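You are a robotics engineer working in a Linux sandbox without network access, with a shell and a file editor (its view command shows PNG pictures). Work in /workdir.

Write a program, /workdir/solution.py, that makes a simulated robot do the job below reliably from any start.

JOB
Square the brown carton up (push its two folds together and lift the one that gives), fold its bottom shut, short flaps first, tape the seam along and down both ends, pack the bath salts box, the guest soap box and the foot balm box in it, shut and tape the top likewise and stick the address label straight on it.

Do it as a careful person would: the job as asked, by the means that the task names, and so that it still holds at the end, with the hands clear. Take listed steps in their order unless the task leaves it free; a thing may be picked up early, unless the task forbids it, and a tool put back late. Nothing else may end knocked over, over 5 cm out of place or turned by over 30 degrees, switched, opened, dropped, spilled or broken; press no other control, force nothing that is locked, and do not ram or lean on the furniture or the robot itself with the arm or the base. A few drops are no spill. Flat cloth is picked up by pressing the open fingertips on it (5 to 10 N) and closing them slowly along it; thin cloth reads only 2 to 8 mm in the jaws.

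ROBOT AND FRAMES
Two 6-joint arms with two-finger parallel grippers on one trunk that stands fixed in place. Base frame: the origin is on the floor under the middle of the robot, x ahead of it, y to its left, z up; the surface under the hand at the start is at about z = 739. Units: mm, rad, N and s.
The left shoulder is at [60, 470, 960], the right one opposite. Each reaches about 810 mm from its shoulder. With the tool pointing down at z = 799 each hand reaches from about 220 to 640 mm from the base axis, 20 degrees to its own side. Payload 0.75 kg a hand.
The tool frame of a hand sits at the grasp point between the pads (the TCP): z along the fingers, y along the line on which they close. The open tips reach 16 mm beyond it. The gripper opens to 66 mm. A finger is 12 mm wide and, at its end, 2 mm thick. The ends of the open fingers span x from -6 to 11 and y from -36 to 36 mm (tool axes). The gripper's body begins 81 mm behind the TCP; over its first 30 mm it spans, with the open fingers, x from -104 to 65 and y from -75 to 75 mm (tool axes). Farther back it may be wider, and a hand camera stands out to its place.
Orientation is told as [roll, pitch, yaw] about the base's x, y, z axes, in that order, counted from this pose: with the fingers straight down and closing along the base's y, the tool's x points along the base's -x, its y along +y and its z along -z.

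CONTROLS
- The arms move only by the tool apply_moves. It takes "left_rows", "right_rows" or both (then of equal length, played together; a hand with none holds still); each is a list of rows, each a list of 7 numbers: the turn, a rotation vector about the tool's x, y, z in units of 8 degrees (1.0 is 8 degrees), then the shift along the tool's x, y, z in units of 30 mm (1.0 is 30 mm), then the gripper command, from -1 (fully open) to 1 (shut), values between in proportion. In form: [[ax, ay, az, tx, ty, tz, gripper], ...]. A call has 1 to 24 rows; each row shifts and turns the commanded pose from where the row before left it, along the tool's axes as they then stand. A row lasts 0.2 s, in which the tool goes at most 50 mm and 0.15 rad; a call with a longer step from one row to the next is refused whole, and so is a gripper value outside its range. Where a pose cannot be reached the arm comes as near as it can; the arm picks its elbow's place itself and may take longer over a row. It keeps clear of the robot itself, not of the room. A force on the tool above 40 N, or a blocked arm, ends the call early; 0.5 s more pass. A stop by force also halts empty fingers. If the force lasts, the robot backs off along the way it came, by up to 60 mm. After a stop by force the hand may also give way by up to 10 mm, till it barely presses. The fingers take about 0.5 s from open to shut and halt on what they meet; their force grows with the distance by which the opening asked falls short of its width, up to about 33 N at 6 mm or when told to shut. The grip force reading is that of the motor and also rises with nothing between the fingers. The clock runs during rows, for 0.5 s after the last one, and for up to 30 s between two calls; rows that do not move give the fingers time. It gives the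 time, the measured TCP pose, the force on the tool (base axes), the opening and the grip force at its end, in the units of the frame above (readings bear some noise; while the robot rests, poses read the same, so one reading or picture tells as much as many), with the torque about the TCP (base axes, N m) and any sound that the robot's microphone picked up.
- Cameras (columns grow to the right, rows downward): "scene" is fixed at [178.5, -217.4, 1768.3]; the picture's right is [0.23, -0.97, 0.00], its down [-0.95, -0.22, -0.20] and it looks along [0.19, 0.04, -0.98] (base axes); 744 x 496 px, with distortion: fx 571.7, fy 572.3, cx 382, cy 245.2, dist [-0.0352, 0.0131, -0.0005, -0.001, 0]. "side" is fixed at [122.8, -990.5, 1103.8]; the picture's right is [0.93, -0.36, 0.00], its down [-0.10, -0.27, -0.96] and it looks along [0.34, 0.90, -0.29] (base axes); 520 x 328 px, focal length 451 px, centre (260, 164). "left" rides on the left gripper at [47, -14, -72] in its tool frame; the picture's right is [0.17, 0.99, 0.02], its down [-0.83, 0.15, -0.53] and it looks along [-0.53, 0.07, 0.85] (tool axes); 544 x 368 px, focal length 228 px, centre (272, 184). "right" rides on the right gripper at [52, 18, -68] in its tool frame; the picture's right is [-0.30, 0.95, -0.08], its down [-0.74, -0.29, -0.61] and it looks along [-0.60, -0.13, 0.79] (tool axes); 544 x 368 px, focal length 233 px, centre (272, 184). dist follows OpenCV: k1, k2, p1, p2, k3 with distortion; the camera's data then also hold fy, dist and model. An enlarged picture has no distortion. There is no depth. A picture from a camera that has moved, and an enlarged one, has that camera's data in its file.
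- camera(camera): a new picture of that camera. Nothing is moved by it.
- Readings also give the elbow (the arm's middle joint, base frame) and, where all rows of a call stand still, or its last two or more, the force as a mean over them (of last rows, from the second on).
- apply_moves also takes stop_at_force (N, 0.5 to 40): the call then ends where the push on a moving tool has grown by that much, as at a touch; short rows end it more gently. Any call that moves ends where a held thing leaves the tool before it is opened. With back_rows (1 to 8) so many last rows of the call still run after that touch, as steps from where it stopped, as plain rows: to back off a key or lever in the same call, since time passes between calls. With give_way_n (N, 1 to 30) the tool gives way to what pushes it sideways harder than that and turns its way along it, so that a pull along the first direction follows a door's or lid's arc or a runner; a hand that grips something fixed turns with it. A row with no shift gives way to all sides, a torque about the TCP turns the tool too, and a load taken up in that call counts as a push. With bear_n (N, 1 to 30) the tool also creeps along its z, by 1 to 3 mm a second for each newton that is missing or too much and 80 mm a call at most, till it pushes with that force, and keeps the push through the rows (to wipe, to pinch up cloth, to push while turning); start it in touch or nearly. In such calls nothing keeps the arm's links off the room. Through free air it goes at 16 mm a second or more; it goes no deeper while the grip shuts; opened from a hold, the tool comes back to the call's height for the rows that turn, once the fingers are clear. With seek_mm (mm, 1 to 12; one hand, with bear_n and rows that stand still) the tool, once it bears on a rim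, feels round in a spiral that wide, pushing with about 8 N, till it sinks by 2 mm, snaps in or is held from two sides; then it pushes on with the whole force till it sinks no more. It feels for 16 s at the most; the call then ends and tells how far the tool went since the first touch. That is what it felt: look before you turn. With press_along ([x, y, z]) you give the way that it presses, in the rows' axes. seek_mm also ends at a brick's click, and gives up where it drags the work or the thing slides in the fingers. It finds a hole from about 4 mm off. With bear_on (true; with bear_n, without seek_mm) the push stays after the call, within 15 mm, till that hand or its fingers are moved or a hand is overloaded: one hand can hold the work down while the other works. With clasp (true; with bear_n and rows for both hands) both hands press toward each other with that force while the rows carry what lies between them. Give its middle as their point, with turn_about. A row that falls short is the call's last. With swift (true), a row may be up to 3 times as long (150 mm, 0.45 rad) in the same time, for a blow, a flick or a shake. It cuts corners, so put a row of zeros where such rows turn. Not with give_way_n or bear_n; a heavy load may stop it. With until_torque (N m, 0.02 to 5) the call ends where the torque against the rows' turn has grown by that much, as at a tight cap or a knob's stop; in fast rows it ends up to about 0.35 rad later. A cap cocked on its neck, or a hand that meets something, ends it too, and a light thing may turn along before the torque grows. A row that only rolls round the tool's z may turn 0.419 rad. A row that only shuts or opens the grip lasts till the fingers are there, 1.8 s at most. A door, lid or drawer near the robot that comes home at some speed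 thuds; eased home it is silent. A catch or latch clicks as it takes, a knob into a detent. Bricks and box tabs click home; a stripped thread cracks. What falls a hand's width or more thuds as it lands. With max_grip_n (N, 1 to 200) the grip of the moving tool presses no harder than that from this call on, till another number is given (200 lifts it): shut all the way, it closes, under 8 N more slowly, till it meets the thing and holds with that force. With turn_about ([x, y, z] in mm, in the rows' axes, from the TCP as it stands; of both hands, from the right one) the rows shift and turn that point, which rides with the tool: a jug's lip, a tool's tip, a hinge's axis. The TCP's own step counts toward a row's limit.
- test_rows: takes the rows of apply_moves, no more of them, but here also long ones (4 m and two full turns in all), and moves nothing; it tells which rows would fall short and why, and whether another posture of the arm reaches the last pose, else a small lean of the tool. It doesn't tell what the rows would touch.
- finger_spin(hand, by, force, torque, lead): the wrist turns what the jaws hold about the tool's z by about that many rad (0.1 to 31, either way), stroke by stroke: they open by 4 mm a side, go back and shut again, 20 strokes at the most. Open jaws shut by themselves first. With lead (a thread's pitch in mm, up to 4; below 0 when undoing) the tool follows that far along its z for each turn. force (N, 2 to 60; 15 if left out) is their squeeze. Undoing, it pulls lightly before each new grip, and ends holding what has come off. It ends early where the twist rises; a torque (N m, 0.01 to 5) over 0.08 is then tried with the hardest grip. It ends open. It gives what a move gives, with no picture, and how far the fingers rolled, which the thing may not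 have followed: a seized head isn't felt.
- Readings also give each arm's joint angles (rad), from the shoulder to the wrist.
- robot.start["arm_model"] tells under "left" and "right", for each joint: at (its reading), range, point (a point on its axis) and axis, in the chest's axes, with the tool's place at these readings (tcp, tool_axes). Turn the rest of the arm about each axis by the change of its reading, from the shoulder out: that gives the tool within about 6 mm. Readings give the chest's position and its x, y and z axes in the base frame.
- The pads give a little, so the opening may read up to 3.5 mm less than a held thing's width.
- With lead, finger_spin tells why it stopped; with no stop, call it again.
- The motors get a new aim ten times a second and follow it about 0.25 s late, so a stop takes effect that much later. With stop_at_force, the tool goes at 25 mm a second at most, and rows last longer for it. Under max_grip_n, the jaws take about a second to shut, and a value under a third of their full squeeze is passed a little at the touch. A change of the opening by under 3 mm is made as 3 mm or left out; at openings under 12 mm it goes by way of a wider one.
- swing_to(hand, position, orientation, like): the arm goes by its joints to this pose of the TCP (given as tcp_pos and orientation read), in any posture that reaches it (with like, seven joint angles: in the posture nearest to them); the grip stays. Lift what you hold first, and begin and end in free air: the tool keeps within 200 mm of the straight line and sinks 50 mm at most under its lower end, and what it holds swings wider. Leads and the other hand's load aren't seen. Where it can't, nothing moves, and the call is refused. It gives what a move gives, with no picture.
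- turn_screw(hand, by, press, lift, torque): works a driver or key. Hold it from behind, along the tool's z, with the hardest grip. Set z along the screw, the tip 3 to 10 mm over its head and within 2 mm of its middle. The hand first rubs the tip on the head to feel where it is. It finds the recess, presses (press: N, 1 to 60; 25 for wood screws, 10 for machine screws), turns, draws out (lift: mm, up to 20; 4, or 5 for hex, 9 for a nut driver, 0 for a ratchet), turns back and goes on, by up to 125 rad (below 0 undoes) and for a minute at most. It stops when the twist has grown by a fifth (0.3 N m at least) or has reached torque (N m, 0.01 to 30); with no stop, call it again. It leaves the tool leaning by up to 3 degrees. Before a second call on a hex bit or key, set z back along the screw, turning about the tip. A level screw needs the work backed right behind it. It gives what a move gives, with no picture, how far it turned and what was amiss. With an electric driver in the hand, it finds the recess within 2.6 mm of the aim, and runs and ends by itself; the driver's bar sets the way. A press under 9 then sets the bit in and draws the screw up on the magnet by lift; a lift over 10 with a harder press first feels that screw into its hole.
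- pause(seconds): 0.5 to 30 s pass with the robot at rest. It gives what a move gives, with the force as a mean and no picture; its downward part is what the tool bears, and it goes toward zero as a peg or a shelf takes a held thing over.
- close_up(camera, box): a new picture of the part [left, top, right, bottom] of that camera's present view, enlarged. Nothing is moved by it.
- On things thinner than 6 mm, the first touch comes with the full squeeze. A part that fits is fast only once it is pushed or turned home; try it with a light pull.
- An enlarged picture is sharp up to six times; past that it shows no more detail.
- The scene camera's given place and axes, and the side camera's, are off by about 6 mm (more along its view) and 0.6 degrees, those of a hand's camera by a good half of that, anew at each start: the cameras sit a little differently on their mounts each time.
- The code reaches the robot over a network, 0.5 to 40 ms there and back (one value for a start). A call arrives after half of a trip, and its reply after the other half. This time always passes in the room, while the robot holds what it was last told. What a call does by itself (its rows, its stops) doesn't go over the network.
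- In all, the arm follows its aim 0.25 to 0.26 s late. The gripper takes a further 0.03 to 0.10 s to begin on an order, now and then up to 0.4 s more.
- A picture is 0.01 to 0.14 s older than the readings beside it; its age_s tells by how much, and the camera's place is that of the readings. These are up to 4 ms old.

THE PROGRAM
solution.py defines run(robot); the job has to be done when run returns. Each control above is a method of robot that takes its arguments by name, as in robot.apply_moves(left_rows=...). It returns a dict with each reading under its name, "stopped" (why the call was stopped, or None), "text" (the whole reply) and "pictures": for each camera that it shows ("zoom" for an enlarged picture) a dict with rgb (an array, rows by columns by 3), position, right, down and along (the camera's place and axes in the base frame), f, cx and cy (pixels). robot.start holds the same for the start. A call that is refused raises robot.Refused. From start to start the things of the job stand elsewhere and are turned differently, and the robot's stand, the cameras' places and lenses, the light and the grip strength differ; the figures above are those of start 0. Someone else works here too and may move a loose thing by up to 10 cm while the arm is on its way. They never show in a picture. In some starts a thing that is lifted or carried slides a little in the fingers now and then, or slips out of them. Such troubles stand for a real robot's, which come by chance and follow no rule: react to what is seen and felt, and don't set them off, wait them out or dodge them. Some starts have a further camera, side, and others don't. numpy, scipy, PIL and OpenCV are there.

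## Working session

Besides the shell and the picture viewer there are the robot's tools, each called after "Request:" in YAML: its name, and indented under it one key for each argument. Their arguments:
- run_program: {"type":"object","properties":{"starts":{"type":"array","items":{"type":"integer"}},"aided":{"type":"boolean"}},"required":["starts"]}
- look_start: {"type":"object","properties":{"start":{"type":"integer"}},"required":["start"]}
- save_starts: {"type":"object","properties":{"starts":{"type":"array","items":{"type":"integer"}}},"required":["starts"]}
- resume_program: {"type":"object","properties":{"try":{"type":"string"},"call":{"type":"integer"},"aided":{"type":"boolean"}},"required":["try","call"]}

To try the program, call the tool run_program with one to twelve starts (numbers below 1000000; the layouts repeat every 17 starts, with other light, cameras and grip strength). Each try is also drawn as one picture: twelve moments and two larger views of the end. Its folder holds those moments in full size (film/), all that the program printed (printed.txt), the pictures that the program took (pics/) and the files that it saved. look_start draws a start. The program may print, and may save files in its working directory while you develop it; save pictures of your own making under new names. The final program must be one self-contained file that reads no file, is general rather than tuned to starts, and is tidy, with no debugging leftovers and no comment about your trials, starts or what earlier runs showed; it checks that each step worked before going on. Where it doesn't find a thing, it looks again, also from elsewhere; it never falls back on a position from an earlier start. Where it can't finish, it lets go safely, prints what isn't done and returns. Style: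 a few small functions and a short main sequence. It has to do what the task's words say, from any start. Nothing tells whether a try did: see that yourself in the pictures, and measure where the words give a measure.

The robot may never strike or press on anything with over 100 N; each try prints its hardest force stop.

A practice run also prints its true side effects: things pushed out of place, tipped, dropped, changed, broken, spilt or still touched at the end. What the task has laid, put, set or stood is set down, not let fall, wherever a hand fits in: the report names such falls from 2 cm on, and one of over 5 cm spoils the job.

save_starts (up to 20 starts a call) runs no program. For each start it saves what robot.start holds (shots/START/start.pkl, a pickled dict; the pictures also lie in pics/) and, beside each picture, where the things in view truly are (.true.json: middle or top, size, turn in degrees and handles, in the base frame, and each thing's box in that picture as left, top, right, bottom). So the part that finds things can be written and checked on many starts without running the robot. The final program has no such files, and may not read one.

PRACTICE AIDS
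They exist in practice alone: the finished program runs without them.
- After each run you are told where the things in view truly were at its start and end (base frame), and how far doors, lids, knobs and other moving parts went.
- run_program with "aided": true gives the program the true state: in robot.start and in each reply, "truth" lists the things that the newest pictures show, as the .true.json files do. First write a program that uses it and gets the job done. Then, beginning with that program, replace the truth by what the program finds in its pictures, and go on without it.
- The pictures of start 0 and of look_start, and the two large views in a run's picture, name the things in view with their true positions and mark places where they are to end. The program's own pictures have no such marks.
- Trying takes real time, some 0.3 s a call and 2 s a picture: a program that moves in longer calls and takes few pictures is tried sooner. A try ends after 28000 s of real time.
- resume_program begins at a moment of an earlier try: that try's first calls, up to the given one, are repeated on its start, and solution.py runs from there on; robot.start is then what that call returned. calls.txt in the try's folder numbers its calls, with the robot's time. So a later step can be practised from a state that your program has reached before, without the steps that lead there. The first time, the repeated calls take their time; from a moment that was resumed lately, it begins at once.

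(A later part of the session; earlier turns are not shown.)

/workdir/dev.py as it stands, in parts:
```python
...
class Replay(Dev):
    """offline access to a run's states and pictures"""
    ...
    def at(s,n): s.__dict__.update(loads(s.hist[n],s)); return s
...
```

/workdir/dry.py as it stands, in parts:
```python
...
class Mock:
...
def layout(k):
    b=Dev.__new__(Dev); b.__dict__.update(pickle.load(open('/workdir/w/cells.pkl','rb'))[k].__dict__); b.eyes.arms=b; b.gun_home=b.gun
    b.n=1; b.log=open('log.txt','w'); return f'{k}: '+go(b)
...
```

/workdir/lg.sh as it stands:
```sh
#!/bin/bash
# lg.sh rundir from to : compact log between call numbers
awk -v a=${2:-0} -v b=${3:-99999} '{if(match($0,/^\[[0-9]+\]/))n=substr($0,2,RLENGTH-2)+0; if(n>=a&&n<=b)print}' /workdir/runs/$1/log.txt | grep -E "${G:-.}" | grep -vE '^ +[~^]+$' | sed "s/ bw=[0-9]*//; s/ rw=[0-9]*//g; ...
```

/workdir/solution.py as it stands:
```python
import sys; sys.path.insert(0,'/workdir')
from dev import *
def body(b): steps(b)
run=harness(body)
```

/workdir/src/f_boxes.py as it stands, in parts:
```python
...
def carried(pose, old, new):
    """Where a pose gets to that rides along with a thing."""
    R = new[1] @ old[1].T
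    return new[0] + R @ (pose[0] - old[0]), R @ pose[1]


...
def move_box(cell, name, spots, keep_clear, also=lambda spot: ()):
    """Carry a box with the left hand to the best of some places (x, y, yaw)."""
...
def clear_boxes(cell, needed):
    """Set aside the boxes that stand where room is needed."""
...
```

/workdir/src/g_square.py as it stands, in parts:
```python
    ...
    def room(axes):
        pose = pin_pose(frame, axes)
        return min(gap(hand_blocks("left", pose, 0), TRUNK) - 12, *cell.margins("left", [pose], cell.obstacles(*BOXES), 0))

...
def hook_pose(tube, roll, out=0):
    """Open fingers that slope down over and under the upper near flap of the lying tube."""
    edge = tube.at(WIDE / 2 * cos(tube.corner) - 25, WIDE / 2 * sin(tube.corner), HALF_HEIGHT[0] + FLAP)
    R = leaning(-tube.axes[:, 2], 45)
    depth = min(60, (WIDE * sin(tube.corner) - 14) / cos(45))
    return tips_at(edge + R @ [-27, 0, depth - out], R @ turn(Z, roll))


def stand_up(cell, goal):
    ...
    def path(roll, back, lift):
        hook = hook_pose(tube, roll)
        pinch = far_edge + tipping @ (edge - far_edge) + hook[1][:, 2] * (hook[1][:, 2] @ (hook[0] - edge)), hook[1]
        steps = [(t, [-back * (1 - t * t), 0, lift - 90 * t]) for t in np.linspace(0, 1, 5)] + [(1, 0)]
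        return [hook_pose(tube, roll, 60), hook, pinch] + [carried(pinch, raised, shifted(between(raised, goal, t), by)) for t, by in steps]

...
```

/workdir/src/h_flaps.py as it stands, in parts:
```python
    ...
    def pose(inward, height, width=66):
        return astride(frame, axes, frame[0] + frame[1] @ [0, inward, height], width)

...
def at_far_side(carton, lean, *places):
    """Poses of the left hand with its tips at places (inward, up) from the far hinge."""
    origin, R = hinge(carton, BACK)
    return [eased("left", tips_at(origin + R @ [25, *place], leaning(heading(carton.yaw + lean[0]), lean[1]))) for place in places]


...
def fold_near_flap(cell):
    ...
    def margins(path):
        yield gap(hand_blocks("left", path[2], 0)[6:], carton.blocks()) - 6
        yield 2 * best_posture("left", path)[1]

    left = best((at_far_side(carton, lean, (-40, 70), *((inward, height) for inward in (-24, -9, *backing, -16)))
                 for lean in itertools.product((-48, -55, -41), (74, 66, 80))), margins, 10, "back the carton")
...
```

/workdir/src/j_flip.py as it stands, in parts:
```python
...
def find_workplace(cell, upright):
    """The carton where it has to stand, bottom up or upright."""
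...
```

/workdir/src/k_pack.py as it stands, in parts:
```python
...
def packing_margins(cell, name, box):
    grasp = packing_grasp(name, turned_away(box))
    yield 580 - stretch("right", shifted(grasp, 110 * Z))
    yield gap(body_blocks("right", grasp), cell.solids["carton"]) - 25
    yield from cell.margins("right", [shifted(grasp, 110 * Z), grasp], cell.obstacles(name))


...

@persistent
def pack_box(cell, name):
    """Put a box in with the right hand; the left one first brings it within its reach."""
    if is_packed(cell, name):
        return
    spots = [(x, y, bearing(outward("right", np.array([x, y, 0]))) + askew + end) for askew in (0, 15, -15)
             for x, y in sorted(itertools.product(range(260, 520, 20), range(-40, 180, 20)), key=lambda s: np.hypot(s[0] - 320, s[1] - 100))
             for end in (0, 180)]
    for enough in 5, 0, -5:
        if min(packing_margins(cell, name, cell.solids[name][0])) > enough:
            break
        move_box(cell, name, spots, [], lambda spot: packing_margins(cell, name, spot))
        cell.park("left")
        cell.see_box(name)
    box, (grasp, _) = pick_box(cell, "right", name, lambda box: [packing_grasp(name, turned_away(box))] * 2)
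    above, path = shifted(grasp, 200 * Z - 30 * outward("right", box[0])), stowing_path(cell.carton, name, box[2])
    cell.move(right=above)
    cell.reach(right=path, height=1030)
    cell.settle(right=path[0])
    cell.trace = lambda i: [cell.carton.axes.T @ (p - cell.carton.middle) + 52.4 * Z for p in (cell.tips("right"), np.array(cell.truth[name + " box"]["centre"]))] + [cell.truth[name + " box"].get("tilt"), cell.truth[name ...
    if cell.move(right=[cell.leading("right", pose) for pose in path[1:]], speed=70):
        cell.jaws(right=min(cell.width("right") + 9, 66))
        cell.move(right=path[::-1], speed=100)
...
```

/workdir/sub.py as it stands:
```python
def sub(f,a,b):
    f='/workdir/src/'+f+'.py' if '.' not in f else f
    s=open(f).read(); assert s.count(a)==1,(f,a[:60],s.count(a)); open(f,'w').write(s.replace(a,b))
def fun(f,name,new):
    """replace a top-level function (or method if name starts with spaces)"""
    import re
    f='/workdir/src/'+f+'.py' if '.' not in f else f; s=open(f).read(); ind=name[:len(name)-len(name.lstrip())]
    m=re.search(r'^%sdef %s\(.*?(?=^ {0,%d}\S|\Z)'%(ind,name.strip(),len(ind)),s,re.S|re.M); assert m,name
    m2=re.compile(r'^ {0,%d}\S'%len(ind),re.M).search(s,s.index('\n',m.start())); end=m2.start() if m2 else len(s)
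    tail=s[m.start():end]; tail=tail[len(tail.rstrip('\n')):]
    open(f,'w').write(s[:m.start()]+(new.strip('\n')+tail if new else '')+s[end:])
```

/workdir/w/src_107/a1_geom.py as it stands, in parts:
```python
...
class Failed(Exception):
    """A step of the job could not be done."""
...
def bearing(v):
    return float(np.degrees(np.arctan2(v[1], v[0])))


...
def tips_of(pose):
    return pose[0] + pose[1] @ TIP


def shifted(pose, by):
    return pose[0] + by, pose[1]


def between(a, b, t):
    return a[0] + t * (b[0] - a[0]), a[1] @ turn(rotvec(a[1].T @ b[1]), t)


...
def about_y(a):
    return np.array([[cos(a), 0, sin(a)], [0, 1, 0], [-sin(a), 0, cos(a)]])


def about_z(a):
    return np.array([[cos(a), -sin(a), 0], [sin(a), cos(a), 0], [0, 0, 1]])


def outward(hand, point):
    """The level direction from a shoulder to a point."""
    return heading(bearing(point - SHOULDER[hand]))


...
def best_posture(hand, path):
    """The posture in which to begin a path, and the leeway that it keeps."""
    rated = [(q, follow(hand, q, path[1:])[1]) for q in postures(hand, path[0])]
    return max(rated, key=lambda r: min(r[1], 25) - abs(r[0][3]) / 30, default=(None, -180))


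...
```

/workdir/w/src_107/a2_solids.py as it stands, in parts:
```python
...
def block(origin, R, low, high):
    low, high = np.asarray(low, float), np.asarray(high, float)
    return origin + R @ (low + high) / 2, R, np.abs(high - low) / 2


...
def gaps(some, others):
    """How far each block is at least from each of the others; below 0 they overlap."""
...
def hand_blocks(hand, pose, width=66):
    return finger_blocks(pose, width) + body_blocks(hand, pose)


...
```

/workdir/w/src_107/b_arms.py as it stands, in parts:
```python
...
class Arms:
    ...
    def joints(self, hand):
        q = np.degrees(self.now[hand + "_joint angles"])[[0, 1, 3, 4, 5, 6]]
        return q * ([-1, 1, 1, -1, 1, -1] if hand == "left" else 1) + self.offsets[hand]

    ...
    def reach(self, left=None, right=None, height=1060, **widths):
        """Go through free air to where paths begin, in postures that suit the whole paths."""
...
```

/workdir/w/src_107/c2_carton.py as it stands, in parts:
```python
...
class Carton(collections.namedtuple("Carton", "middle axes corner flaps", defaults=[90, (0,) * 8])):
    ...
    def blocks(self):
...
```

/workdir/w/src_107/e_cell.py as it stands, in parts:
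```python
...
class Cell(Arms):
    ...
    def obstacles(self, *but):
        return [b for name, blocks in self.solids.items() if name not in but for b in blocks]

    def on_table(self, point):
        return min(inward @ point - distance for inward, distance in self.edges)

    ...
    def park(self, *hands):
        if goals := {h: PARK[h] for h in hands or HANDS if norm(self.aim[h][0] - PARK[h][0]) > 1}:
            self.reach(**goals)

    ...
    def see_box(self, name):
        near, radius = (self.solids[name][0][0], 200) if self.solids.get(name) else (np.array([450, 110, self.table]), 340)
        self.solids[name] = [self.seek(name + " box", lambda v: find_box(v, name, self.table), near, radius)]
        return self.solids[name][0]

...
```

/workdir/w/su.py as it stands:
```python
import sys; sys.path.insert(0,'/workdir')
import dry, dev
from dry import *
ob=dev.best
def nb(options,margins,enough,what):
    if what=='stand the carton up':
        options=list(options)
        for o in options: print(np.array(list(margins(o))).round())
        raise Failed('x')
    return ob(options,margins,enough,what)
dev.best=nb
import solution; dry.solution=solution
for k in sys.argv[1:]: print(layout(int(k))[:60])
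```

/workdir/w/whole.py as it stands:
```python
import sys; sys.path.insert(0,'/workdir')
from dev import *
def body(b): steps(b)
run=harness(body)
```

```bash
cd /workdir && export OMP_NUM_THREADS=1 && sed -n '/^def postures/,$p' src/a1_geom.py && sed -i 's/for o in options: print(np.array(list(margins(o))).round())/for o in options[:1]: [print(p[0].round(),round(stretch("right",p)),[q.round() for q in postures("right",p)]) for p in o]/' w/su.py && python3 w/su.py 5
```

```text
def postures(hand, pose):
    """Both sets of joint angles that give a tool pose; none where it is too far."""
    d = pose[0] - 200 * pose[1][:, 2] - SHOULDER[hand]
    upper, crook = np.hypot(60, 300), bearing([300, 60])
    if norm(d) > 598:
        return []
    bend = np.degrees(np.arccos(max(-1, (d @ d - upper ** 2 - 300 ** 2) / (600 * upper))))
    lift = bearing([d[2], norm(d[:2])]) - bearing([upper + 300 * cos(bend), 300 * sin(bend)]) - crook
    M = (about_z(bearing(d)) @ about_y(lift + bend + crook)).T @ pose[1]
    nod = np.degrees(np.arccos(np.clip(M[2, 2], -1, 1)))
    return [np.array([bearing(d), lift, bend + crook, bearing(s * M[:2, 2]), s * nod,
                      bearing([-s * M[2, 0], s * M[2, 1]])]) for s in (1, -1)]


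def stretch(hand, pose):
    """How far the wrist is from the shoulder."""
    return norm(pose[0] - 200 * pose[1][:, 2] - SHOULDER[hand])


def eased(hand, pose, length=580):
    """A pose, leaned about its fingertips as far as the arm's length asks for."""
    for tilt in range(0, 70, 2):
        leaned = tips_at(tips_of(pose), turn(np.cross(outward(hand, pose[0]), Z), tilt) @ pose[1])
        if stretch(hand, leaned) < length:
            break
    return leaned


def nearest(hand, pose, q):
    """The joint angles for a pose that lie nearest to q; None where it is too far."""
    return min((q + wrap(o - q) for o in postures(hand, pose)), key=lambda o: norm(o - q), default=None)


def nudged(hand, pose, q, by):
    """Where a pose that rides on the hand gets to when the joints turn on from q."""
    (p0, R0), (p1, R1) = forward(hand, q), forward(hand, q + by)
    return p1 + R1 @ R0.T @ (pose[0] - p0), R1 @ R0.T @ pose[1]


def leeway(q):
    """Degrees left to the nearest joint limit, or to a wrist too straight to steer."""
    return float(min(*(q - LIMITS[:, 0]), *(LIMITS[:, 1] - q), abs(q[4]) - 12))


def follow(hand, q, path):
    """The joint angles at the end of a path begun at q, and the least leeway on it."""
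    least, a = leeway(q), forward(hand, q)
    for b in path:
        n = int(max(norm(b[0] - a[0]) / 20, norm(rotvec(a[1].T @ b[1])) / 6)) + 1
        for k in range(1, n + 1):
            q = nearest(hand, between(a, b, k / n), q)
            if q is None:
                return q, -180
            least = min(least, leeway(q))
        a = b
    return q, least


def best_posture(hand, path):
    """The posture in which to begin a path, and the leeway that it keeps."""
    rated = [(q, follow(hand, q, path[1:])[1]) for q in postures(hand, path[0])]
    return max(rated, key=lambda r: min(r[1], 25) - abs(r[0][3]) / 30, default=(None, -180))


def place_with_wrist(hand, q, point):
    """Joint angles that bring the tool to a point with the wrist joints as in q."""
    q = q.copy()
    for _ in range(8):
        p = forward(hand, q)[0]
        if norm(point - p) < 0.1:
            break
        J = np.column_stack([forward(hand, q + e)[0] - p for e in 0.1 * np.eye(6)[:3]]) * 10
        q[:3] += np.clip(np.linalg.solve(J.T @ J + 0.01 * np.eye(3), J.T @ (point - p)), -10, 10)
        q[2] = np.clip(q[2], 30, 170)
    return q

[ 377. -287.  824.] 252 [array([  46.,   13.,  142., -108.,   32., -124.]), array([ 46.,  13., 142.,  72., -32.,  56.])]
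[ 420. -286.  782.] 286 [array([  40.,   25.,  135., -122.,   32., -114.]), array([ 40.,  25., 135.,  58., -32.,  66.])]
[ 512. -282.  929.] 378 [array([ 31.,  11., 114., -57.,  25., 167.]), array([ 31.,  11., 114., 123., -25., -13.])]
[ 492. -282. 1069.] 426 [array([ 33.,  -2., 102., -32.,  44., 138.]), array([ 33.,  -2., 102., 148., -44., -42.])]
[ 474. -245. 1083.] 472 [array([ 36.,   2.,  89., -20.,  60., 125.]), array([ 36.,   2.,  89., 160., -60., -55.])]
[ 460. -207. 1092.] 519 [array([ 38.,  10.,  73., -12.,  77., 118.]), array([ 38.,  10.,  73., 168., -77., -62.])]
[ 448. -167. 1098.] 567 [array([ 40.,  22.,  53.,  -6.,  96., 114.]), array([ 40.,  22.,  53., 174., -96., -66.])]
[ 438. -126. 1099.] 613 []
[ 438. -126. 1049.] 587 [array([ 42.,  35.,  40.,   0., 105., 112.]), array([  42.,   35.,   40., -180., -105.,  -68.])]
5: t=51 calls=32  FAILED x nb:9<stand_up:235<square_up:287
```

```bash
cd /workdir && export OMP_NUM_THREADS=1 PYTHONPATH=/workdir && cat > w/e.py <<'E'
from sub import *
sub('g_square','''        steps = [(t, [-back * (1 - t * t), 0, lift - 90 * t]) for t in np.linspace(0, 1, 5)] + [(1, 0)]
        return [hook_pose(tube, roll, 60), hook, pinch] + [carried(pinch, raised, shifted(between(raised, goal, t), by)) for t, by in steps]''',
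'''        tubes = [shifted(between(raised, goal, t), (1 - t * t) * (lift * Z - back * X)) for t in np.linspace(0, 1, 5)]
        return [hook_pose(tube, roll, 60), hook, pinch] + [carried(pinch, raised, pose) for pose in tubes]''')
E
python3 w/e.py; python3 dry.py | cut -c1-420
```

```text
Traceback (most recent call last):
  File "/workdir/dry.py", line 3, in <module>
    import dev
  File "/workdir/dev.py", line 3, in <module>
    for f in sorted(glob.glob('/workdir/src/*.py')): exec(compile(open(f).read(),f,'exec'))
                                                     ~~~~^^^^^^^^^^^^^^^^^^^^^^^^^^^^^^^^^^
  File "/workdir/src/a1_geom.py", line 6, in <module>
    import cv2
ModuleNotFoundError: No module named 'cv2'
```

```bash
cd /workdir && export OMP_NUM_THREADS=1 && grep -n "tubes = " src/g_square.py | cut -c1-80; python3 dry.py | cut -c1-420
```

```text
226:        tubes = [shifted(between(raised, goal, t), (1 - t * t) * (lift * Z -
0: t=932 calls=588 left trunk 13 pick_box:40<move_box:79; left feeder -1 fold_near_flap:164<fold_long_flaps:195 
1: t=854 calls=525  
2: t=880 calls=560  
3: t=807 calls=504 left trunk 14 pick_box:37<move_box:79; left trunk 14 pick_box:38<move_box:79; left trunk 13 pick_box:40<move_box:79 
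4: t=840 calls=528 left feeder -2 fold_near_flap:164<fold_long_flaps:195 
5: t=803 calls=515  
6: t=905 calls=575  
7: t=864 calls=529 left trunk 9 pick_box:37<move_box:79; left trunk 9 pick_box:38<move_box:79; left trunk 8 pick_box:40<move_box:79 
8: t=819 calls=517  
9: t=824 calls=519  
10: t=831 calls=526 left j2 -0 pick_box:40<move_box:79; left feeder -2 fold_near_flap:164<fold_long_flaps:195 
11: t=871 calls=537  
12: t=812 calls=514  
13: t=373 calls=223  FAILED there is no room to put the bath salts box best:22<plan:74<pick_box:29
14: t=918 calls=573 right leaflet -3 shove:100<slide_flat:120; left feeder -1 fold_near_flap:164<fold_long_flaps:195 
15: t=839 calls=527  
16: t=815 calls=506  
```

```bash
cd /workdir && export OMP_NUM_THREADS=1 && cat > w/su.py <<'E'
import sys; sys.path.insert(0,'/workdir')
import dry, dev
from dry import *
ob=dev.best
def nb(options,margins,enough,what):
    if sys.argv[1] in what:
        options=list(options); M=[np.array(list(margins(o))).round() for o in options[:int(os.environ.get('N',300))]]
        print(what)
        for i in sorted(range(len(M)),key=lambda i:-M[i].min())[:int(os.environ.get('K',3))]: print(' ',i,M[i],options[i][0] if 'put' in what else '')
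    return ob(options,margins,enough,what)
dev.best=nb
import solution; dry.solution=solution
for k in sys.argv[2:]:
    print(pickle.load(open('/workdir/w/cells.pkl','rb'))[int(k)].edges); print(layout(int(k))[:60])
E
python3 w/su.py 'put the bath' 13; python3 - <<'E'
import sys; sys.path.insert(0,'/workdir')
from dev import *
C=pickle.load(open('/workdir/w/cells.pkl','rb'))
for k in range(17): print(k,round(C[k].on_table(np.array([320,100,740]))),C[k].label[0].round(),end='; ')
E
```

```text
[(array([ 1. , -0.1,  0. ]), np.int64(291)), (array([-0.1, -1. ,  0. ]), np.int64(-583))]
put the bath salts box
  114 [ 51. -15.   9. -17.  17.  20. -10.  26.  30.   3.] [400.  60. 753.]
  115 [ 51. -15.   9. -17.  17.  20. -10.  25.  43.   8.] [400.  60. 753.]
  34 [ -5. -19.  38.  -7.  23.  27.  18.  32.  44.  27.] [340.  60. 753.]
13: t=373 calls=223  FAILED there is no room to put the bath
0 190 [499.  56. 814.]; 1 76 [554. 130. 807.]; 2 39 [580.  77. 808.]; 3 110 [525. 125. 815.]; 4 38 [503.  50. 817.]; 5 -10 [619.  83. 809.]; 6 -20 [653. 134. 822.]; 7 134 [550.  89. 806.]; 8 37 [503. 329. 814.]; 9 7 [652.  77. 815.]; 10 79 [553. -10. 806.]; 11 34 [570. -74. 806.]; 12 31 [581. 201. 806.]; 13 12 [632. 103. 808.]; 14 95 [527.  10. 806.]; 15 31 [618.  88. 806.]; 16 74 [586.  53. 815.]; 
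```

```bash
cd /workdir && export OMP_NUM_THREADS=1 && cat > w/pk.py <<'E'
import sys; sys.path.insert(0,'/workdir')
from dev import *
def f(d,n):
    r=Replay(d).at(n); pose=r.pose('right'); q=r.joints('right'); o,R=pose[0]-200*pose[1][:,2],about_z(q[0])@about_y(q[1]+q[2])
    print(d,n,[round(gap([block(o,R,[-30,-30,-z-10],[30,30,-z+10])],r.carton.blocks())) for z in range(0,300,30)],'wrist',[round(gap([block(*pose,[-36,-36,-z-10],[36,36,-z+10])],r.carton.blocks())) for z in range(135,230,20)],r.now['right_force'],q.round())
for d,n in (('107_start25',306),('107_start25',317),('107_start25',318),('107_start25',319),('107_start25',322),('107_start22',361),('107_start29',368)): f(d,n)
E
python3 w/pk.py; grep -n -i -E "forearm|leant" runs/107_start25/*.txt | cut -c1-400 | head; ./lg.sh 107_start25 300 345
```

```text
107_start25 306 [25, 25, 33, 45, 58, 67, 80, 92, 105, 131] wrist [18, 15, 13, 13, 28] [-6.1, -9.4, 2.8] [59. 55. 60. -0. 40.  0.]
107_start25 317 [39, 40, 47, 57, 64, 70, 73, 79, 86, 92] wrist [12, 11, 19, 37, 55] [-5.9, -7.9, 1.2] [ 52.  62.  41.   4.  53. -10.]
107_start25 318 [40, 42, 48, 57, 65, 71, 73, 79, 86, 92] wrist [13, 12, 20, 38, 56] [-3.3, -3.9, -0.3] [ 52.  62.  40.   4.  53. -10.]
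107_start25 319 [33, 34, 41, 52, 59, 65, 68, 75, 82, 89] wrist [14, 10, 11, 29, 47] [-6.4, -10.8, 17.4] [ 52.  62.  41.   4.  50. -10.]
107_start25 322 [30, 31, 38, 48, 54, 61, 63, 69, 76, 82] wrist [17, 11, 11, 26, 44] [-7.7, -11.5, 6.1] [ 52.  64.  39.   5.  51. -11.]
107_start22 361 [28, 28, 32, 44, 56, 65, 76, 87, 99, 116] wrist [23, 18, 16, 16, 30] [6.2, 12.2, -3.2] [ 60.  59.  54.  10.  43. -23.]
107_start29 368 [25, 25, 33, 46, 59, 68, 81, 94, 107, 136] wrist [22, 17, 13, 13, 27] [-1.3, -1.4, 2.0] [ 59.  56.  59.  11.  41. -24.]
runs/107_start25/log.txt:64:[319] STOP ['the right forearm leant on something, up to 13 N']
runs/107_start25/log.txt:65:[320] STOP ['the right forearm leant on something, up to 28 N']
runs/107_start25/log.txt:66:[321] STOP ['the right forearm leant on something, up to 37 N', 'hardest press of base, trunk or arm so far: 33 N']
runs/107_start25/log.txt:67:[322] STOP ['right hand out of reach, approached as far as the arm can: row 1 (row 1: joint 2 at its end (1 is at the shoulder); short by 6.0 mm and 0.017 rad)', 'the right forearm leant on something, up to 47 N', 'hardest press of base, trunk or arm so far: 38 N', 'stopped in row 1 (right hand): the arm was blocked (forearm on something outside); the commanded pose is 
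runs/107_start25/log.txt:68:[323] STOP ['the right forearm leant on something, up to 10 N', 'hardest press of base, trunk or arm so far: 38 N']
runs/107_start25/log.txt:69:[324] STOP ['the right forearm leant on something, up to 9 N', 'hardest press of base, trunk or arm so far: 38 N']
[319] STOP ['the right forearm leant on something up to 13 N']
[320] STOP ['the right forearm leant on something up to 28 N']
[321] STOP ['the right forearm leant on something up to 37 N' 'hardest press of base trunk or arm so far: 33 N']
[322] STOP ['right hand out of reach approached as far as the arm can: row 1 (row 1: joint 2 at its end (1 is at the shoulder); short by 6 mm and 017 rad)' 'the right for
[323] STOP ['the right forearm leant on something up to 10 N' 'hardest press of base trunk or arm so far: 38 N']
[324] STOP ['the right forearm leant on something up to 9 N' 'hardest press of base trunk or arm so far: 38 N']
[325] STOP ['hardest press of base trunk or arm so far: 38 N']
[326] STOP ['hardest press of base trunk or arm so far: 38 N']
[327] STOP ['hardest press of base trunk or arm so far: 38 N']
[330] STOP ['hardest press of base trunk or arm so far: 38 N']
[331] STOP ['hardest press of base trunk or arm so far: 38 N']
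[333] STOP ['hardest press of base trunk or arm so far: 38 N']
[334] STOP ['hardest press of base trunk or arm so far: 38 N']
[335] STOP ['hardest press of base trunk or arm so far: 38 N']
[336] STOP ['hardest press of base trunk or arm so far: 38 N']
[337] STOP ['hardest press of base trunk or arm so far: 38 N']
[338] STOP ['hardest press of base trunk or arm so far: 38 N']
[339] STOP ['hardest press of base trunk or arm so far: 38 N']
[340] STOP ['hardest press of base trunk or arm so far: 38 N']
[341] STOP ['hardest press of base trunk or arm so far: 38 N']
[342] STOP ['hardest press of base trunk or arm so far: 38 N']
[343] STOP ['hardest press of base trunk or arm so far: 38 N']
[344] STOP ['hardest press of base trunk or arm so far: 38 N']
[345] STOP ['hardest press of base trunk or arm so far: 38 N']
```

```bash
cd /workdir && export OMP_NUM_THREADS=1 && python3 - <<'E'
from sub import *
sub('k_pack','cell.solids["carton"]) - 25','cell.solids["carton"]) - 18')
s=open('src/k_pack.py').read()
a=s.index('    spots = [(x, y, bearing'); b=s.index('    box, (grasp, _) = pick_box')
s=s[:a]+'    hand_over(cell, name)\n'+s[b:]
s=s.replace('''@persistent
def pack_box(cell, name):
    """Put a box in with the right hand; the left one first brings it within its reach."""''','''def hand_over(cell, name):
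    """Bring a box within the right hand's reach with the left one, which sets others aside if they take up the room."""
    spots = [(x, y, bearing(outward("right", np.array([x, y, 0]))) + askew + end) for askew in (0, 15, -15)
             for x, y in sorted(itertools.product(range(260, 520, 20), range(-40, 180, 20)), key=lambda s: np.hypot(s[0] - 320, s[1] - 100))
             for end in (0, 180)]
    for enough in 5, 0, -3, -5, -5:
        if min(packing_margins(cell, name, cell.solids[name][0])) > enough:
            return
        try:
            move_box(cell, name, spots, [], lambda spot: packing_margins(cell, name, spot))
        except Failed:
            clear_boxes(cell, [block(cell.table * Z, np.eye(3), [300, 20, 0], [410, 150, 60])])
        cell.park("left")
        cell.see_box(name)
    raise Failed(f"the {name} box is out of reach")


@persistent
def pack_box(cell, name):
    """Put a box in with the right hand; if that is stopped on the way, it takes the box back."""''')
open('src/k_pack.py','w').write(s)
sub('h_flaps','''        yield 2 * best_posture("left", path)[1]
''','''        yield 2 * best_posture("left", path)[1]
        yield gap(hand_blocks("left", path[1], 0), cell.obstacles("carton", "trunk"))
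''')
E
python3 dry.py 0 4 5 6 9 10 13 14 | cut -c1-420; K=5 python3 w/su.py 'back the' 0 10
```

```text
0: t=930 calls=585 left trunk 13 pick_box:40<move_box:79; left feeder -1 fold_near_flap:165<fold_long_flaps:196 
4: t=840 calls=528 left feeder -2 fold_near_flap:165<fold_long_flaps:196 
5: t=808 calls=516  
6: t=870 calls=546  
9: t=829 calls=517  
10: t=831 calls=526 left j2 -0 pick_box:40<move_box:79; left feeder -2 fold_near_flap:165<fold_long_flaps:196 
13: t=842 calls=538  
14: t=916 calls=571 right leaflet -3 shove:100<slide_flat:120; left feeder -1 fold_near_flap:165<fold_long_flaps:196 
[(array([1. , 0.2, 0. ]), np.int64(144)), (array([ 0.2, -1. ,  0. ]), np.int64(-316))]
back the carton
  5 [24. 26. 82.] 
  3 [21. 28. 92.] 
  2 [19. 37. 82.] 
  0 [16. 40. 92.] 
  4 [16. 31. 99.] 
back the carton
  0 [16. 20. 17.] 
  4 [16. 13. 19.] 
  1 [11. 23. 31.] 
  6 [10. 29. 17.] 
  2 [19. 16.  7.] 
0: t=930 calls=585 left trunk 13 pick_box:40<move_box:79; le
[(array([ 1., -0.,  0.]), np.int64(237)), (array([-0., -1.,  0.]), np.int64(-361))]
back the carton
  3 [21. 21. 85.] 
  2 [19. 31. 81.] 
  0 [16. 33. 91.] 
  4 [16. 27. 93.] 
  8 [13. 40. 81.] 
back the carton
  0 [16. 13. 16.] 
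  1 [11. 16. 30.] 
  6 [10. 24. 16.] 
  4 [16.  7. 10.] 
  2 [19.  9.  6.] 
10: t=831 calls=526 left j2 -0 pick_box:40<move_box:79; left
```

```bash
cd /workdir && sed -n 162,167p src/h_flaps.py | cut -c1-150
```

```text
    left = best((at_far_side(carton, lean, (-40, 70), *((inward, height) for inward in (-24, -9, *backing, -16)))
                 for lean in itertools.product((-48, -55, -41), (74, 66, 80))), margins, 10, "back the carton")
    cell.reach(left, at_near_side(carton, (-24, 105)) + arc, height=1020, left_width=0, right_width=66)
    cell.arrive(left[1:3], at_near_side(carton, (-22, 64), (-13, 64)), speed=90)
    cell.trace = lambda i: [R.T @ (cell.tips(h) - o) for h, (o, R) in zip(HANDS, (hinge(carton, BACK), hinge(carton, FRONT)))]  # DEV
    cell.move(left[3:], arc, speed=50, rest=30)
```

```bash
cd /workdir && export OMP_NUM_THREADS=1 && python3 - <<'E'
import sys; sys.path.insert(0,'/workdir')
from dev import *
C=pickle.load(open('/workdir/w/cells.pkl','rb'))
for k in (0,4,10,14):
  c=C[k]; c.gun_home=c.gun; w=find_workplace(c,True); print(w.middle,w.yaw)
  for lean in (-48,74),(-41,74),(-48,66):
    print(lean,[gaps(hand_blocks('left',p,0),c.solids['feeder']).min(1)[8:].round() for p in at_far_side(w,lean,(-40,70),(-24,30),(-9,30))])
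E
```

```text
[ 415.  -165.   791.4] -50.0
(-48, 74) [array([ 97., 116.,  57., 104., 125.]), array([57., 76., 17., 64., 84.]), array([57., 76., 17., 64., 84.])]
(-41, 74) [array([ 97., 116.,  57., 104., 124.]), array([57., 76., 17., 64., 84.]), array([57., 76., 17., 64., 84.])]
(-48, 66) [array([111., 132.,  71., 125., 154.]), array([ 71.,  92.,  31.,  85., 113.]), array([ 71.,  92.,  31.,  85., 113.])]
[ 405.  -175.   793.4] -52.0
(-48, 74) [array([ 96., 115.,  56., 103., 124.]), array([56., 75., 16., 63., 83.]), array([56., 75., 16., 63., 83.])]
(-41, 74) [array([ 96., 115.,  56., 103., 123.]), array([56., 75., 16., 63., 83.]), array([56., 75., 16., 63., 83.])]
(-48, 66) [array([106., 127.,  66., 119., 149.]), array([ 70.,  91.,  30.,  84., 112.]), array([ 70.,  91.,  30.,  84., 112.])]
[ 405.  -175.   782.4] -52.0
(-48, 74) [array([ 96., 115.,  56., 103., 124.]), array([56., 75., 16., 63., 83.]), array([56., 75., 16., 63., 83.])]
(-41, 74) [array([ 96., 115.,  56., 103., 123.]), array([56., 75., 16., 63., 96.]), array([ 56.,  75.,  16.,  63., 100.])]
(-48, 66) [array([107., 128.,  67., 121., 148.]), array([ 70.,  91.,  30.,  84., 112.]), array([ 70.,  91.,  30.,  84., 112.])]
[ 405.  -175.   783.4] -52.0
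(-48, 74) [array([ 97., 116.,  57., 104., 125.]), array([57., 76., 17., 64., 84.]), array([57., 76., 17., 64., 84.])]
(-41, 74) [array([ 97., 116.,  57., 104., 124.]), array([57., 76., 17., 64., 84.]), array([57., 76., 17., 64., 84.])]
(-48, 66) [array([107., 128.,  67., 121., 149.]), array([ 71.,  92.,  31.,  85., 113.]), array([ 71.,  92.,  31.,  85., 113.])]
```

```bash
cd /workdir && export OMP_NUM_THREADS=1 && python3 - <<'E' 2>&1 | cut -c1-200 | head -20
import sys; sys.path.insert(0,'/workdir')
import dry, dev
from dry import *
import solution; dry.solution=solution
of=Mock.flag
def f(s,kind,val):
    if 'feeder' in kind: print(kind,val,tips_of(s.aim['left']),s.aim['left'][1][:,2],s.c.carton.middle,s.c.carton.flaps,gaps(hand_blocks('left',s.aim['left'],0),s.c.solids['feeder']).min(1).round())
    of(s,kind,val)
Mock.flag=f
layout(4)
E
```

```text
left feeder 0.9573155669516211 [ 457.6 -101.2  858. ] [-0.2 -0.9 -0.3] [ 405.  -175.   793.4] (np.float64(0.0), np.float64(92.0), np.float64(0.0), np.float64(92.0), 90, 90, 90, 90) [89. 89. 70. 70. 49
left feeder -1.7536191940400272 [ 457.8 -100.3  855.4] [-0.2 -0.9 -0.3] [ 405.  -175.   793.4] (np.float64(0.0), np.float64(92.0), np.float64(0.0), np.float64(92.0), 90, 90, 90, 90) [86. 86. 67. 67. 4
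```

```bash
cd /workdir && python3 - <<'E'
from sub import *
sub('h_flaps','(74, 66, 80))','(74, 66, 80, 58))')
E
cp w/whole.py solution.py; cp -r src w/src_111
```

```text
(no output)
```

Request:
run_program:
  starts: [17,18,19,20,21,22,23,24,25,27,28,30]
  aided: true

```text
start 17: the program ran to its end; ended at 1470 s after 728 calls; force stops 2, the hardest at 53 N; side effects: none; picture: runs/111_start17/film.png
truly, at the start (base frame, mm): brown carton middle [380.0, -240.0, 741.0], turned -55.0 degrees; bath salts box middle [356.0, 133.0, 757.0], turned 112.0 degrees; brown carton inside top [343.0, -265.0, 817.0], turned -55.0 degrees; guest soap box middle [286.0, -2.0, 753.0], turned -20.0 degrees; foot balm box middle [250.0, 121.0, 755.0], turned -87.0 degrees; address label middle [499.0, 56.0, 814.0], turned -52.0 degrees; brown carton left wall middle [360.0, -211.0, 747.0], turned to 2.0 degrees (shut 90.0, open 0.0); brown carton left bottom flap middle [290.0, -259.0, 747.0], turned to 0.0 degrees (shut 90.0, open 0.0); brown carton front bottom flap middle [307.0, -290.0, 741.0], turned to 0.0 degrees (shut 90.0, open 0.0); brown carton back wall middle [465.0, -363.0, 750.0], turned to 178.0 degrees (shut 90.0, open 0.0); brown carton back bottom flap middle [392.0, -414.0, 750.0], turned to 0.0 degrees (shut 90.0, open 0.0); brown carton left top flap middle [430.0, -162.0, 747.0], turned to 0.0 degrees (shut 90.0, open 0.0); brown carton front top flap middle [453.0, -189.0, 741.0], turned to 0.0 degrees (shut 90.0, open 0.0); brown carton back top flap middle [538.0, -312.0, 750.0], turned to 0.0 degrees (shut 90.0, open 0.0); brown carton right bottom flap middle [416.0, -440.0, 743.0], turned to -0.0 degrees (shut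 90.0, open 0.0); label feeder middle [519.0, 72.0, 776.0], turned -52.0 degrees
truly, at the end (base frame, mm): brown carton middle [457.0, -125.0, 791.0], turned -42.0 degrees; bath salts box middle [398.0, -166.0, 763.0], turned -131.0 degrees; brown carton inside top [405.0, -182.0, 747.0], turned -42.0 degrees; guest soap box middle [453.0, -193.0, 760.0], turned -130.0 degrees; foot balm box middle [417.0, -163.0, 797.0], turned -131.0 degrees; address label middle [499.0, 56.0, 814.0], turned -52.0 degrees; red tape gun middle [456.0, -565.0, 768.0], turned 2.0 degrees
truly, parts that move: brown carton left wall turns from 90 (shut) to 0 (open) degrees: 2 at the start, 2 to 135 on the way, 87.4 at the end; brown carton left bottom flap turns from 90 (shut) to 0 (open) degrees: 0 at the start, -0.3 to 152.7 on the way, 89.7 at the end; brown carton front bottom flap turns from 90 (shut) to 0 (open) degrees: 0 at the start, -0.1 to 90.4 on the way, 90 at the end; brown carton back wall turns from 90 (shut) to 0 (open) degrees: 178 at the start, 45 to 178 on the way, 92.6 at the end; brown carton back bottom flap turns from 90 (shut) to 0 (open) degrees: 0 at the start, -4.7 to 90.4 on the way, 90 at the end; brown carton left top flap turns from 90 (shut) to 0 (open) degrees: 0 at the start, -0.8 to 150.9 on the way, 90.4 at the end; brown carton front top flap turns from 90 (shut) to 0 (open) degrees: 0 at the start, -0.5 to 90.4 on the way, 90.3 at the end; brown carton back top flap turns from 90 (shut) to 0 (open) degrees: 0 at the start, 0 to 90.4 on the way, 90.3 at the end

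start 18: the program ran to its end; ended at 583 s after 299 calls; force stops 0; side effects: none; picture: runs/111_start18/film.png
truly, at the start (base frame, mm): brown carton middle [407.0, -114.0, 734.0], turned -80.0 degrees; bath salts box middle [464.0, 259.0, 751.0], turned -79.0 degrees; brown carton inside top [363.0, -122.0, 811.0], turned -80.0 degrees; guest soap box middle [323.0, 57.0, 746.0], turned 39.0 degrees; foot balm box middle [342.0, 286.0, 749.0], turned -147.0 degrees; address label middle [554.0, 130.0, 807.0], turned -88.0 degrees; brown carton left wall middle [401.0, -80.0, 740.0], turned to 2.0 degrees (shut 90.0, open 0.0); brown carton left bottom flap middle [318.0, -94.0, 740.0], turned to 0.0 degrees (shut 90.0, open 0.0); brown carton front bottom flap middle [320.0, -129.0, 734.0], turned to 0.0 degrees (shut 90.0, open 0.0); brown carton left top flap middle [485.0, -65.0, 740.0], turned to 0.0 degrees (shut 90.0, open 0.0); brown carton front top flap middle [495.0, -99.0, 734.0], turned to 0.0 degrees (shut 90.0, open 0.0); brown carton back wall middle [433.0, -262.0, 743.0], turned to 178.0 degrees (shut 90.0, open 0.0); brown carton back bottom flap middle [345.0, -277.0, 743.0], turned to 0.0 degrees (shut 90.0, open 0.0); brown carton back top flap middle [520.0, -247.0, 743.0], turned to 0.0 degrees (shut 90.0, open 0.0); brown carton right wall middle [439.0, -297.0, 737.0], turned to 2.0 degrees (shut 90.0, open 0.0); brown carton right bottom flap middle [355.0, -311.0, 737.0], turned to -0.0 degrees (shut 90.0, open 0.0)
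truly, at the end (base frame, mm): brown carton middle [345.0, -221.0, 859.0], turned -51.0 degrees; bath salts box middle [464.0, 259.0, 751.0], turned -79.0 degrees; brown carton inside top [405.0, -173.0, 903.0], turned -51.0 degrees; guest soap box middle [376.0, 202.0, 746.0], turned 0.0 degrees; foot balm box middle [342.0, 286.0, 749.0], turned -147.0 degrees; address label middle [554.0, 130.0, 807.0], turned -88.0 degrees; red tape gun middle [513.0, -586.0, 761.0], turned 20.0 degrees
truly, parts that move: brown carton left wall turns from 90 (shut) to 0 (open) degrees: 2 at the start, 2 to 135 on the way, 87.4 at the end; brown carton left bottom flap turns from 90 (shut) to 0 (open) degrees: 0 at the start, 0 to 148.4 on the way, 88.8 at the end; brown carton front bottom flap turns from 90 (shut) to 0 (open) degrees: 0 at the start, -0.1 to 90.3 on the way, 52.1 at the end; brown carton left top flap turns from 90 (shut) to 0 (open) degrees: 0 at the start, -0.3 to 0 on the way, -0.3 at the end; brown carton front top flap turns from 90 (shut) to 0 (open) degrees: 0 at the start, -0.6 to 4 on the way, 0.7 at the end; brown carton back wall turns from 90 (shut) to 0 (open) degrees: 178 at the start, 45 to 178 on the way, 92.6 at the end; brown carton back bottom flap turns from 90 (shut) to 0 (open) degrees: 0 at the start, -4.7 to 47.9 on the way, 32.9 at the end; brown carton back top flap turns from 90 (shut) to 0 (open) degrees: 0 at the start, -0.3 to 2.6 on the way, 0.7 at the end

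start 19: the program ran to its end; ended at 1740 s after 853 calls; force stops 4, the hardest at 48 N; side effects: none; picture: runs/111_start19/film.png
truly, at the start (base frame, mm): brown carton middle [388.0, -163.0, 735.0], turned -116.0 degrees; bath salts box middle [393.0, 194.0, 754.0], turned -69.0 degrees; brown carton inside top [348.0, -144.0, 812.0], turned -116.0 degrees; guest soap box middle [313.0, 55.0, 749.0], turned -91.0 degrees; foot balm box middle [472.0, 31.0, 752.0], turned -77.0 degrees; address label middle [580.0, 77.0, 808.0], turned -99.0 degrees; brown carton left bottom flap middle [327.0, -94.0, 741.0], turned to 0.0 degrees (shut 90.0, open 0.0); brown carton front bottom flap middle [308.0, -124.0, 735.0], turned to 0.0 degrees (shut 90.0, open 0.0); brown carton left wall middle [403.0, -131.0, 741.0], turned to 2.0 degrees (shut 90.0, open 0.0); brown carton back bottom flap middle [243.0, -260.0, 744.0], turned to 0.0 degrees (shut 90.0, open 0.0); brown carton back wall middle [324.0, -298.0, 744.0], turned to 178.0 degrees (shut 90.0, open 0.0); brown carton left top flap middle [480.0, -168.0, 741.0], turned to 0.0 degrees (shut 90.0, open 0.0); brown carton front top flap middle [468.0, -201.0, 735.0], turned to 0.0 degrees (shut 90.0, open 0.0); brown carton back top flap middle [404.0, -336.0, 744.0], turned to 0.0 degrees (shut 90.0, open 0.0); label feeder middle [605.0, 73.0, 771.0], turned -99.0 degrees
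truly, at the end (base frame, mm): brown carton middle [513.0, -195.0, 785.0], turned -56.0 degrees; bath salts box middle [449.0, -224.0, 760.0], turned -146.0 degrees; brown carton inside top [450.0, -239.0, 741.0], turned -56.0 degrees; guest soap box middle [504.0, -269.0, 756.0], turned -148.0 degrees; foot balm box middle [470.0, -224.0, 799.0], turned 34.0 degrees; address label middle [580.0, 77.0, 808.0], turned -99.0 degrees; brown carton left wall middle [388.0, -148.0, 785.0], turned to 88.1 degrees (shut 90.0, open 0.0); brown carton right wall middle [514.0, -333.0, 785.0], turned to 88.1 degrees (shut 90.0, open 0.0); brown carton left top flap middle [410.0, -179.0, 833.0], turned to 89.2 degrees (shut 90.0, open 0.0); brown carton right top flap middle [492.0, -302.0, 835.0], turned to 85.9 degrees (shut 90.0, open 0.0); brown carton left bottom flap middle [410.0, -179.0, 739.0], turned to 89.7 degrees (shut 90.0, open 0.0); brown carton right bottom flap middle [492.0, -302.0, 739.0], turned to 89.7 degrees (shut 90.0, open 0.0); brown carton front top flap middle [488.0, -212.0, 859.0], turned to 53.2 degrees (shut 90.0, open 0.0); brown carton back top flap middle [389.0, -285.0, 874.0], turned to 1.3 degrees (shut 90.0, open 0.0); brown carton back wall middle [389.0, -286.0, 785.0], turned to 91.9 degrees (shut 90.0, open 0.0); brown carton front bottom flap middle [481.0, -217.0, 735.0], turned to 90.0 degrees (shut 90.0, open 0.0)
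truly, parts that move: brown carton left bottom flap turns from 90 (shut) to 0 (open) degrees: 0 at the start, 0 to 149.6 on the way, 89.7 at the end; brown carton front bottom flap turns from 90 (shut) to 0 (open) degrees: 0 at the start, -0.3 to 90.3 on the way, 90 at the end; brown carton left wall turns from 90 (shut) to 0 (open) degrees: 2 at the start, 2 to 135 on the way, 88.1 at the end; brown carton back bottom flap turns from 90 (shut) to 0 (open) degrees: 0 at the start, -4.3 to 90.3 on the way, 90 at the end; brown carton back wall turns from 90 (shut) to 0 (open) degrees: 178 at the start, 45 to 178 on the way, 91.9 at the end; brown carton left top flap turns from 90 (shut) to 0 (open) degrees: 0 at the start, 0 to 149.3 on the way, 89.2 at the end; brown carton front top flap turns from 90 (shut) to 0 (open) degrees: 0 at the start, -1.1 to 90.4 on the way, 53.2 at the end; brown carton back top flap turns from 90 (shut) to 0 (open) degrees: 0 at the start, 0 to 3.1 on the way, 1.3 at the end

start 20: the program ran to its end; ended at 656 s after 346 calls; force stops 0; side effects: none; picture: runs/111_start20/film.png
truly, at the start (base frame, mm): brown carton middle [444.0, -147.0, 742.0], turned -68.0 degrees; bath salts box middle [385.0, 63.0, 761.0], turned -149.0 degrees; brown carton inside top [402.0, -164.0, 819.0], turned -68.0 degrees; guest soap box middle [384.0, 227.0, 756.0], turned -3.0 degrees; foot balm box middle [259.0, 169.0, 759.0], turned -47.0 degrees; address label middle [525.0, 125.0, 815.0], turned -76.0 degrees; brown carton left bottom flap middle [352.0, -146.0, 749.0], turned to 0.0 degrees (shut 90.0, open 0.0); brown carton front bottom flap middle [361.0, -180.0, 742.0], turned to 0.0 degrees (shut 90.0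, open 0.0); label feeder middle [550.0, 131.0, 778.0], turned -76.0 degrees; brown carton left wall middle [431.0, -115.0, 749.0], turned to 2.0 degrees (shut 90.0, open 0.0); brown carton back bottom flap middle [417.0, -319.0, 751.0], turned to 0.0 degrees (shut 90.0, open 0.0); brown carton back wall middle [499.0, -286.0, 751.0], turned to 178.0 degrees (shut 90.0, open 0.0); brown carton right bottom flap middle [433.0, -351.0, 745.0], turned to -0.0 degrees (shut 90.0, open 0.0); brown carton left top flap middle [509.0, -83.0, 749.0], turned to 0.0 degrees (shut 90.0, open 0.0); brown carton front top flap middle [526.0, -114.0, 742.0], turned to 0.0 degrees (shut 90.0, open 0.0); brown carton right wall middle [512.0, -319.0, 745.0], turned to 2.0 degrees (shut 90.0, open 0.0)
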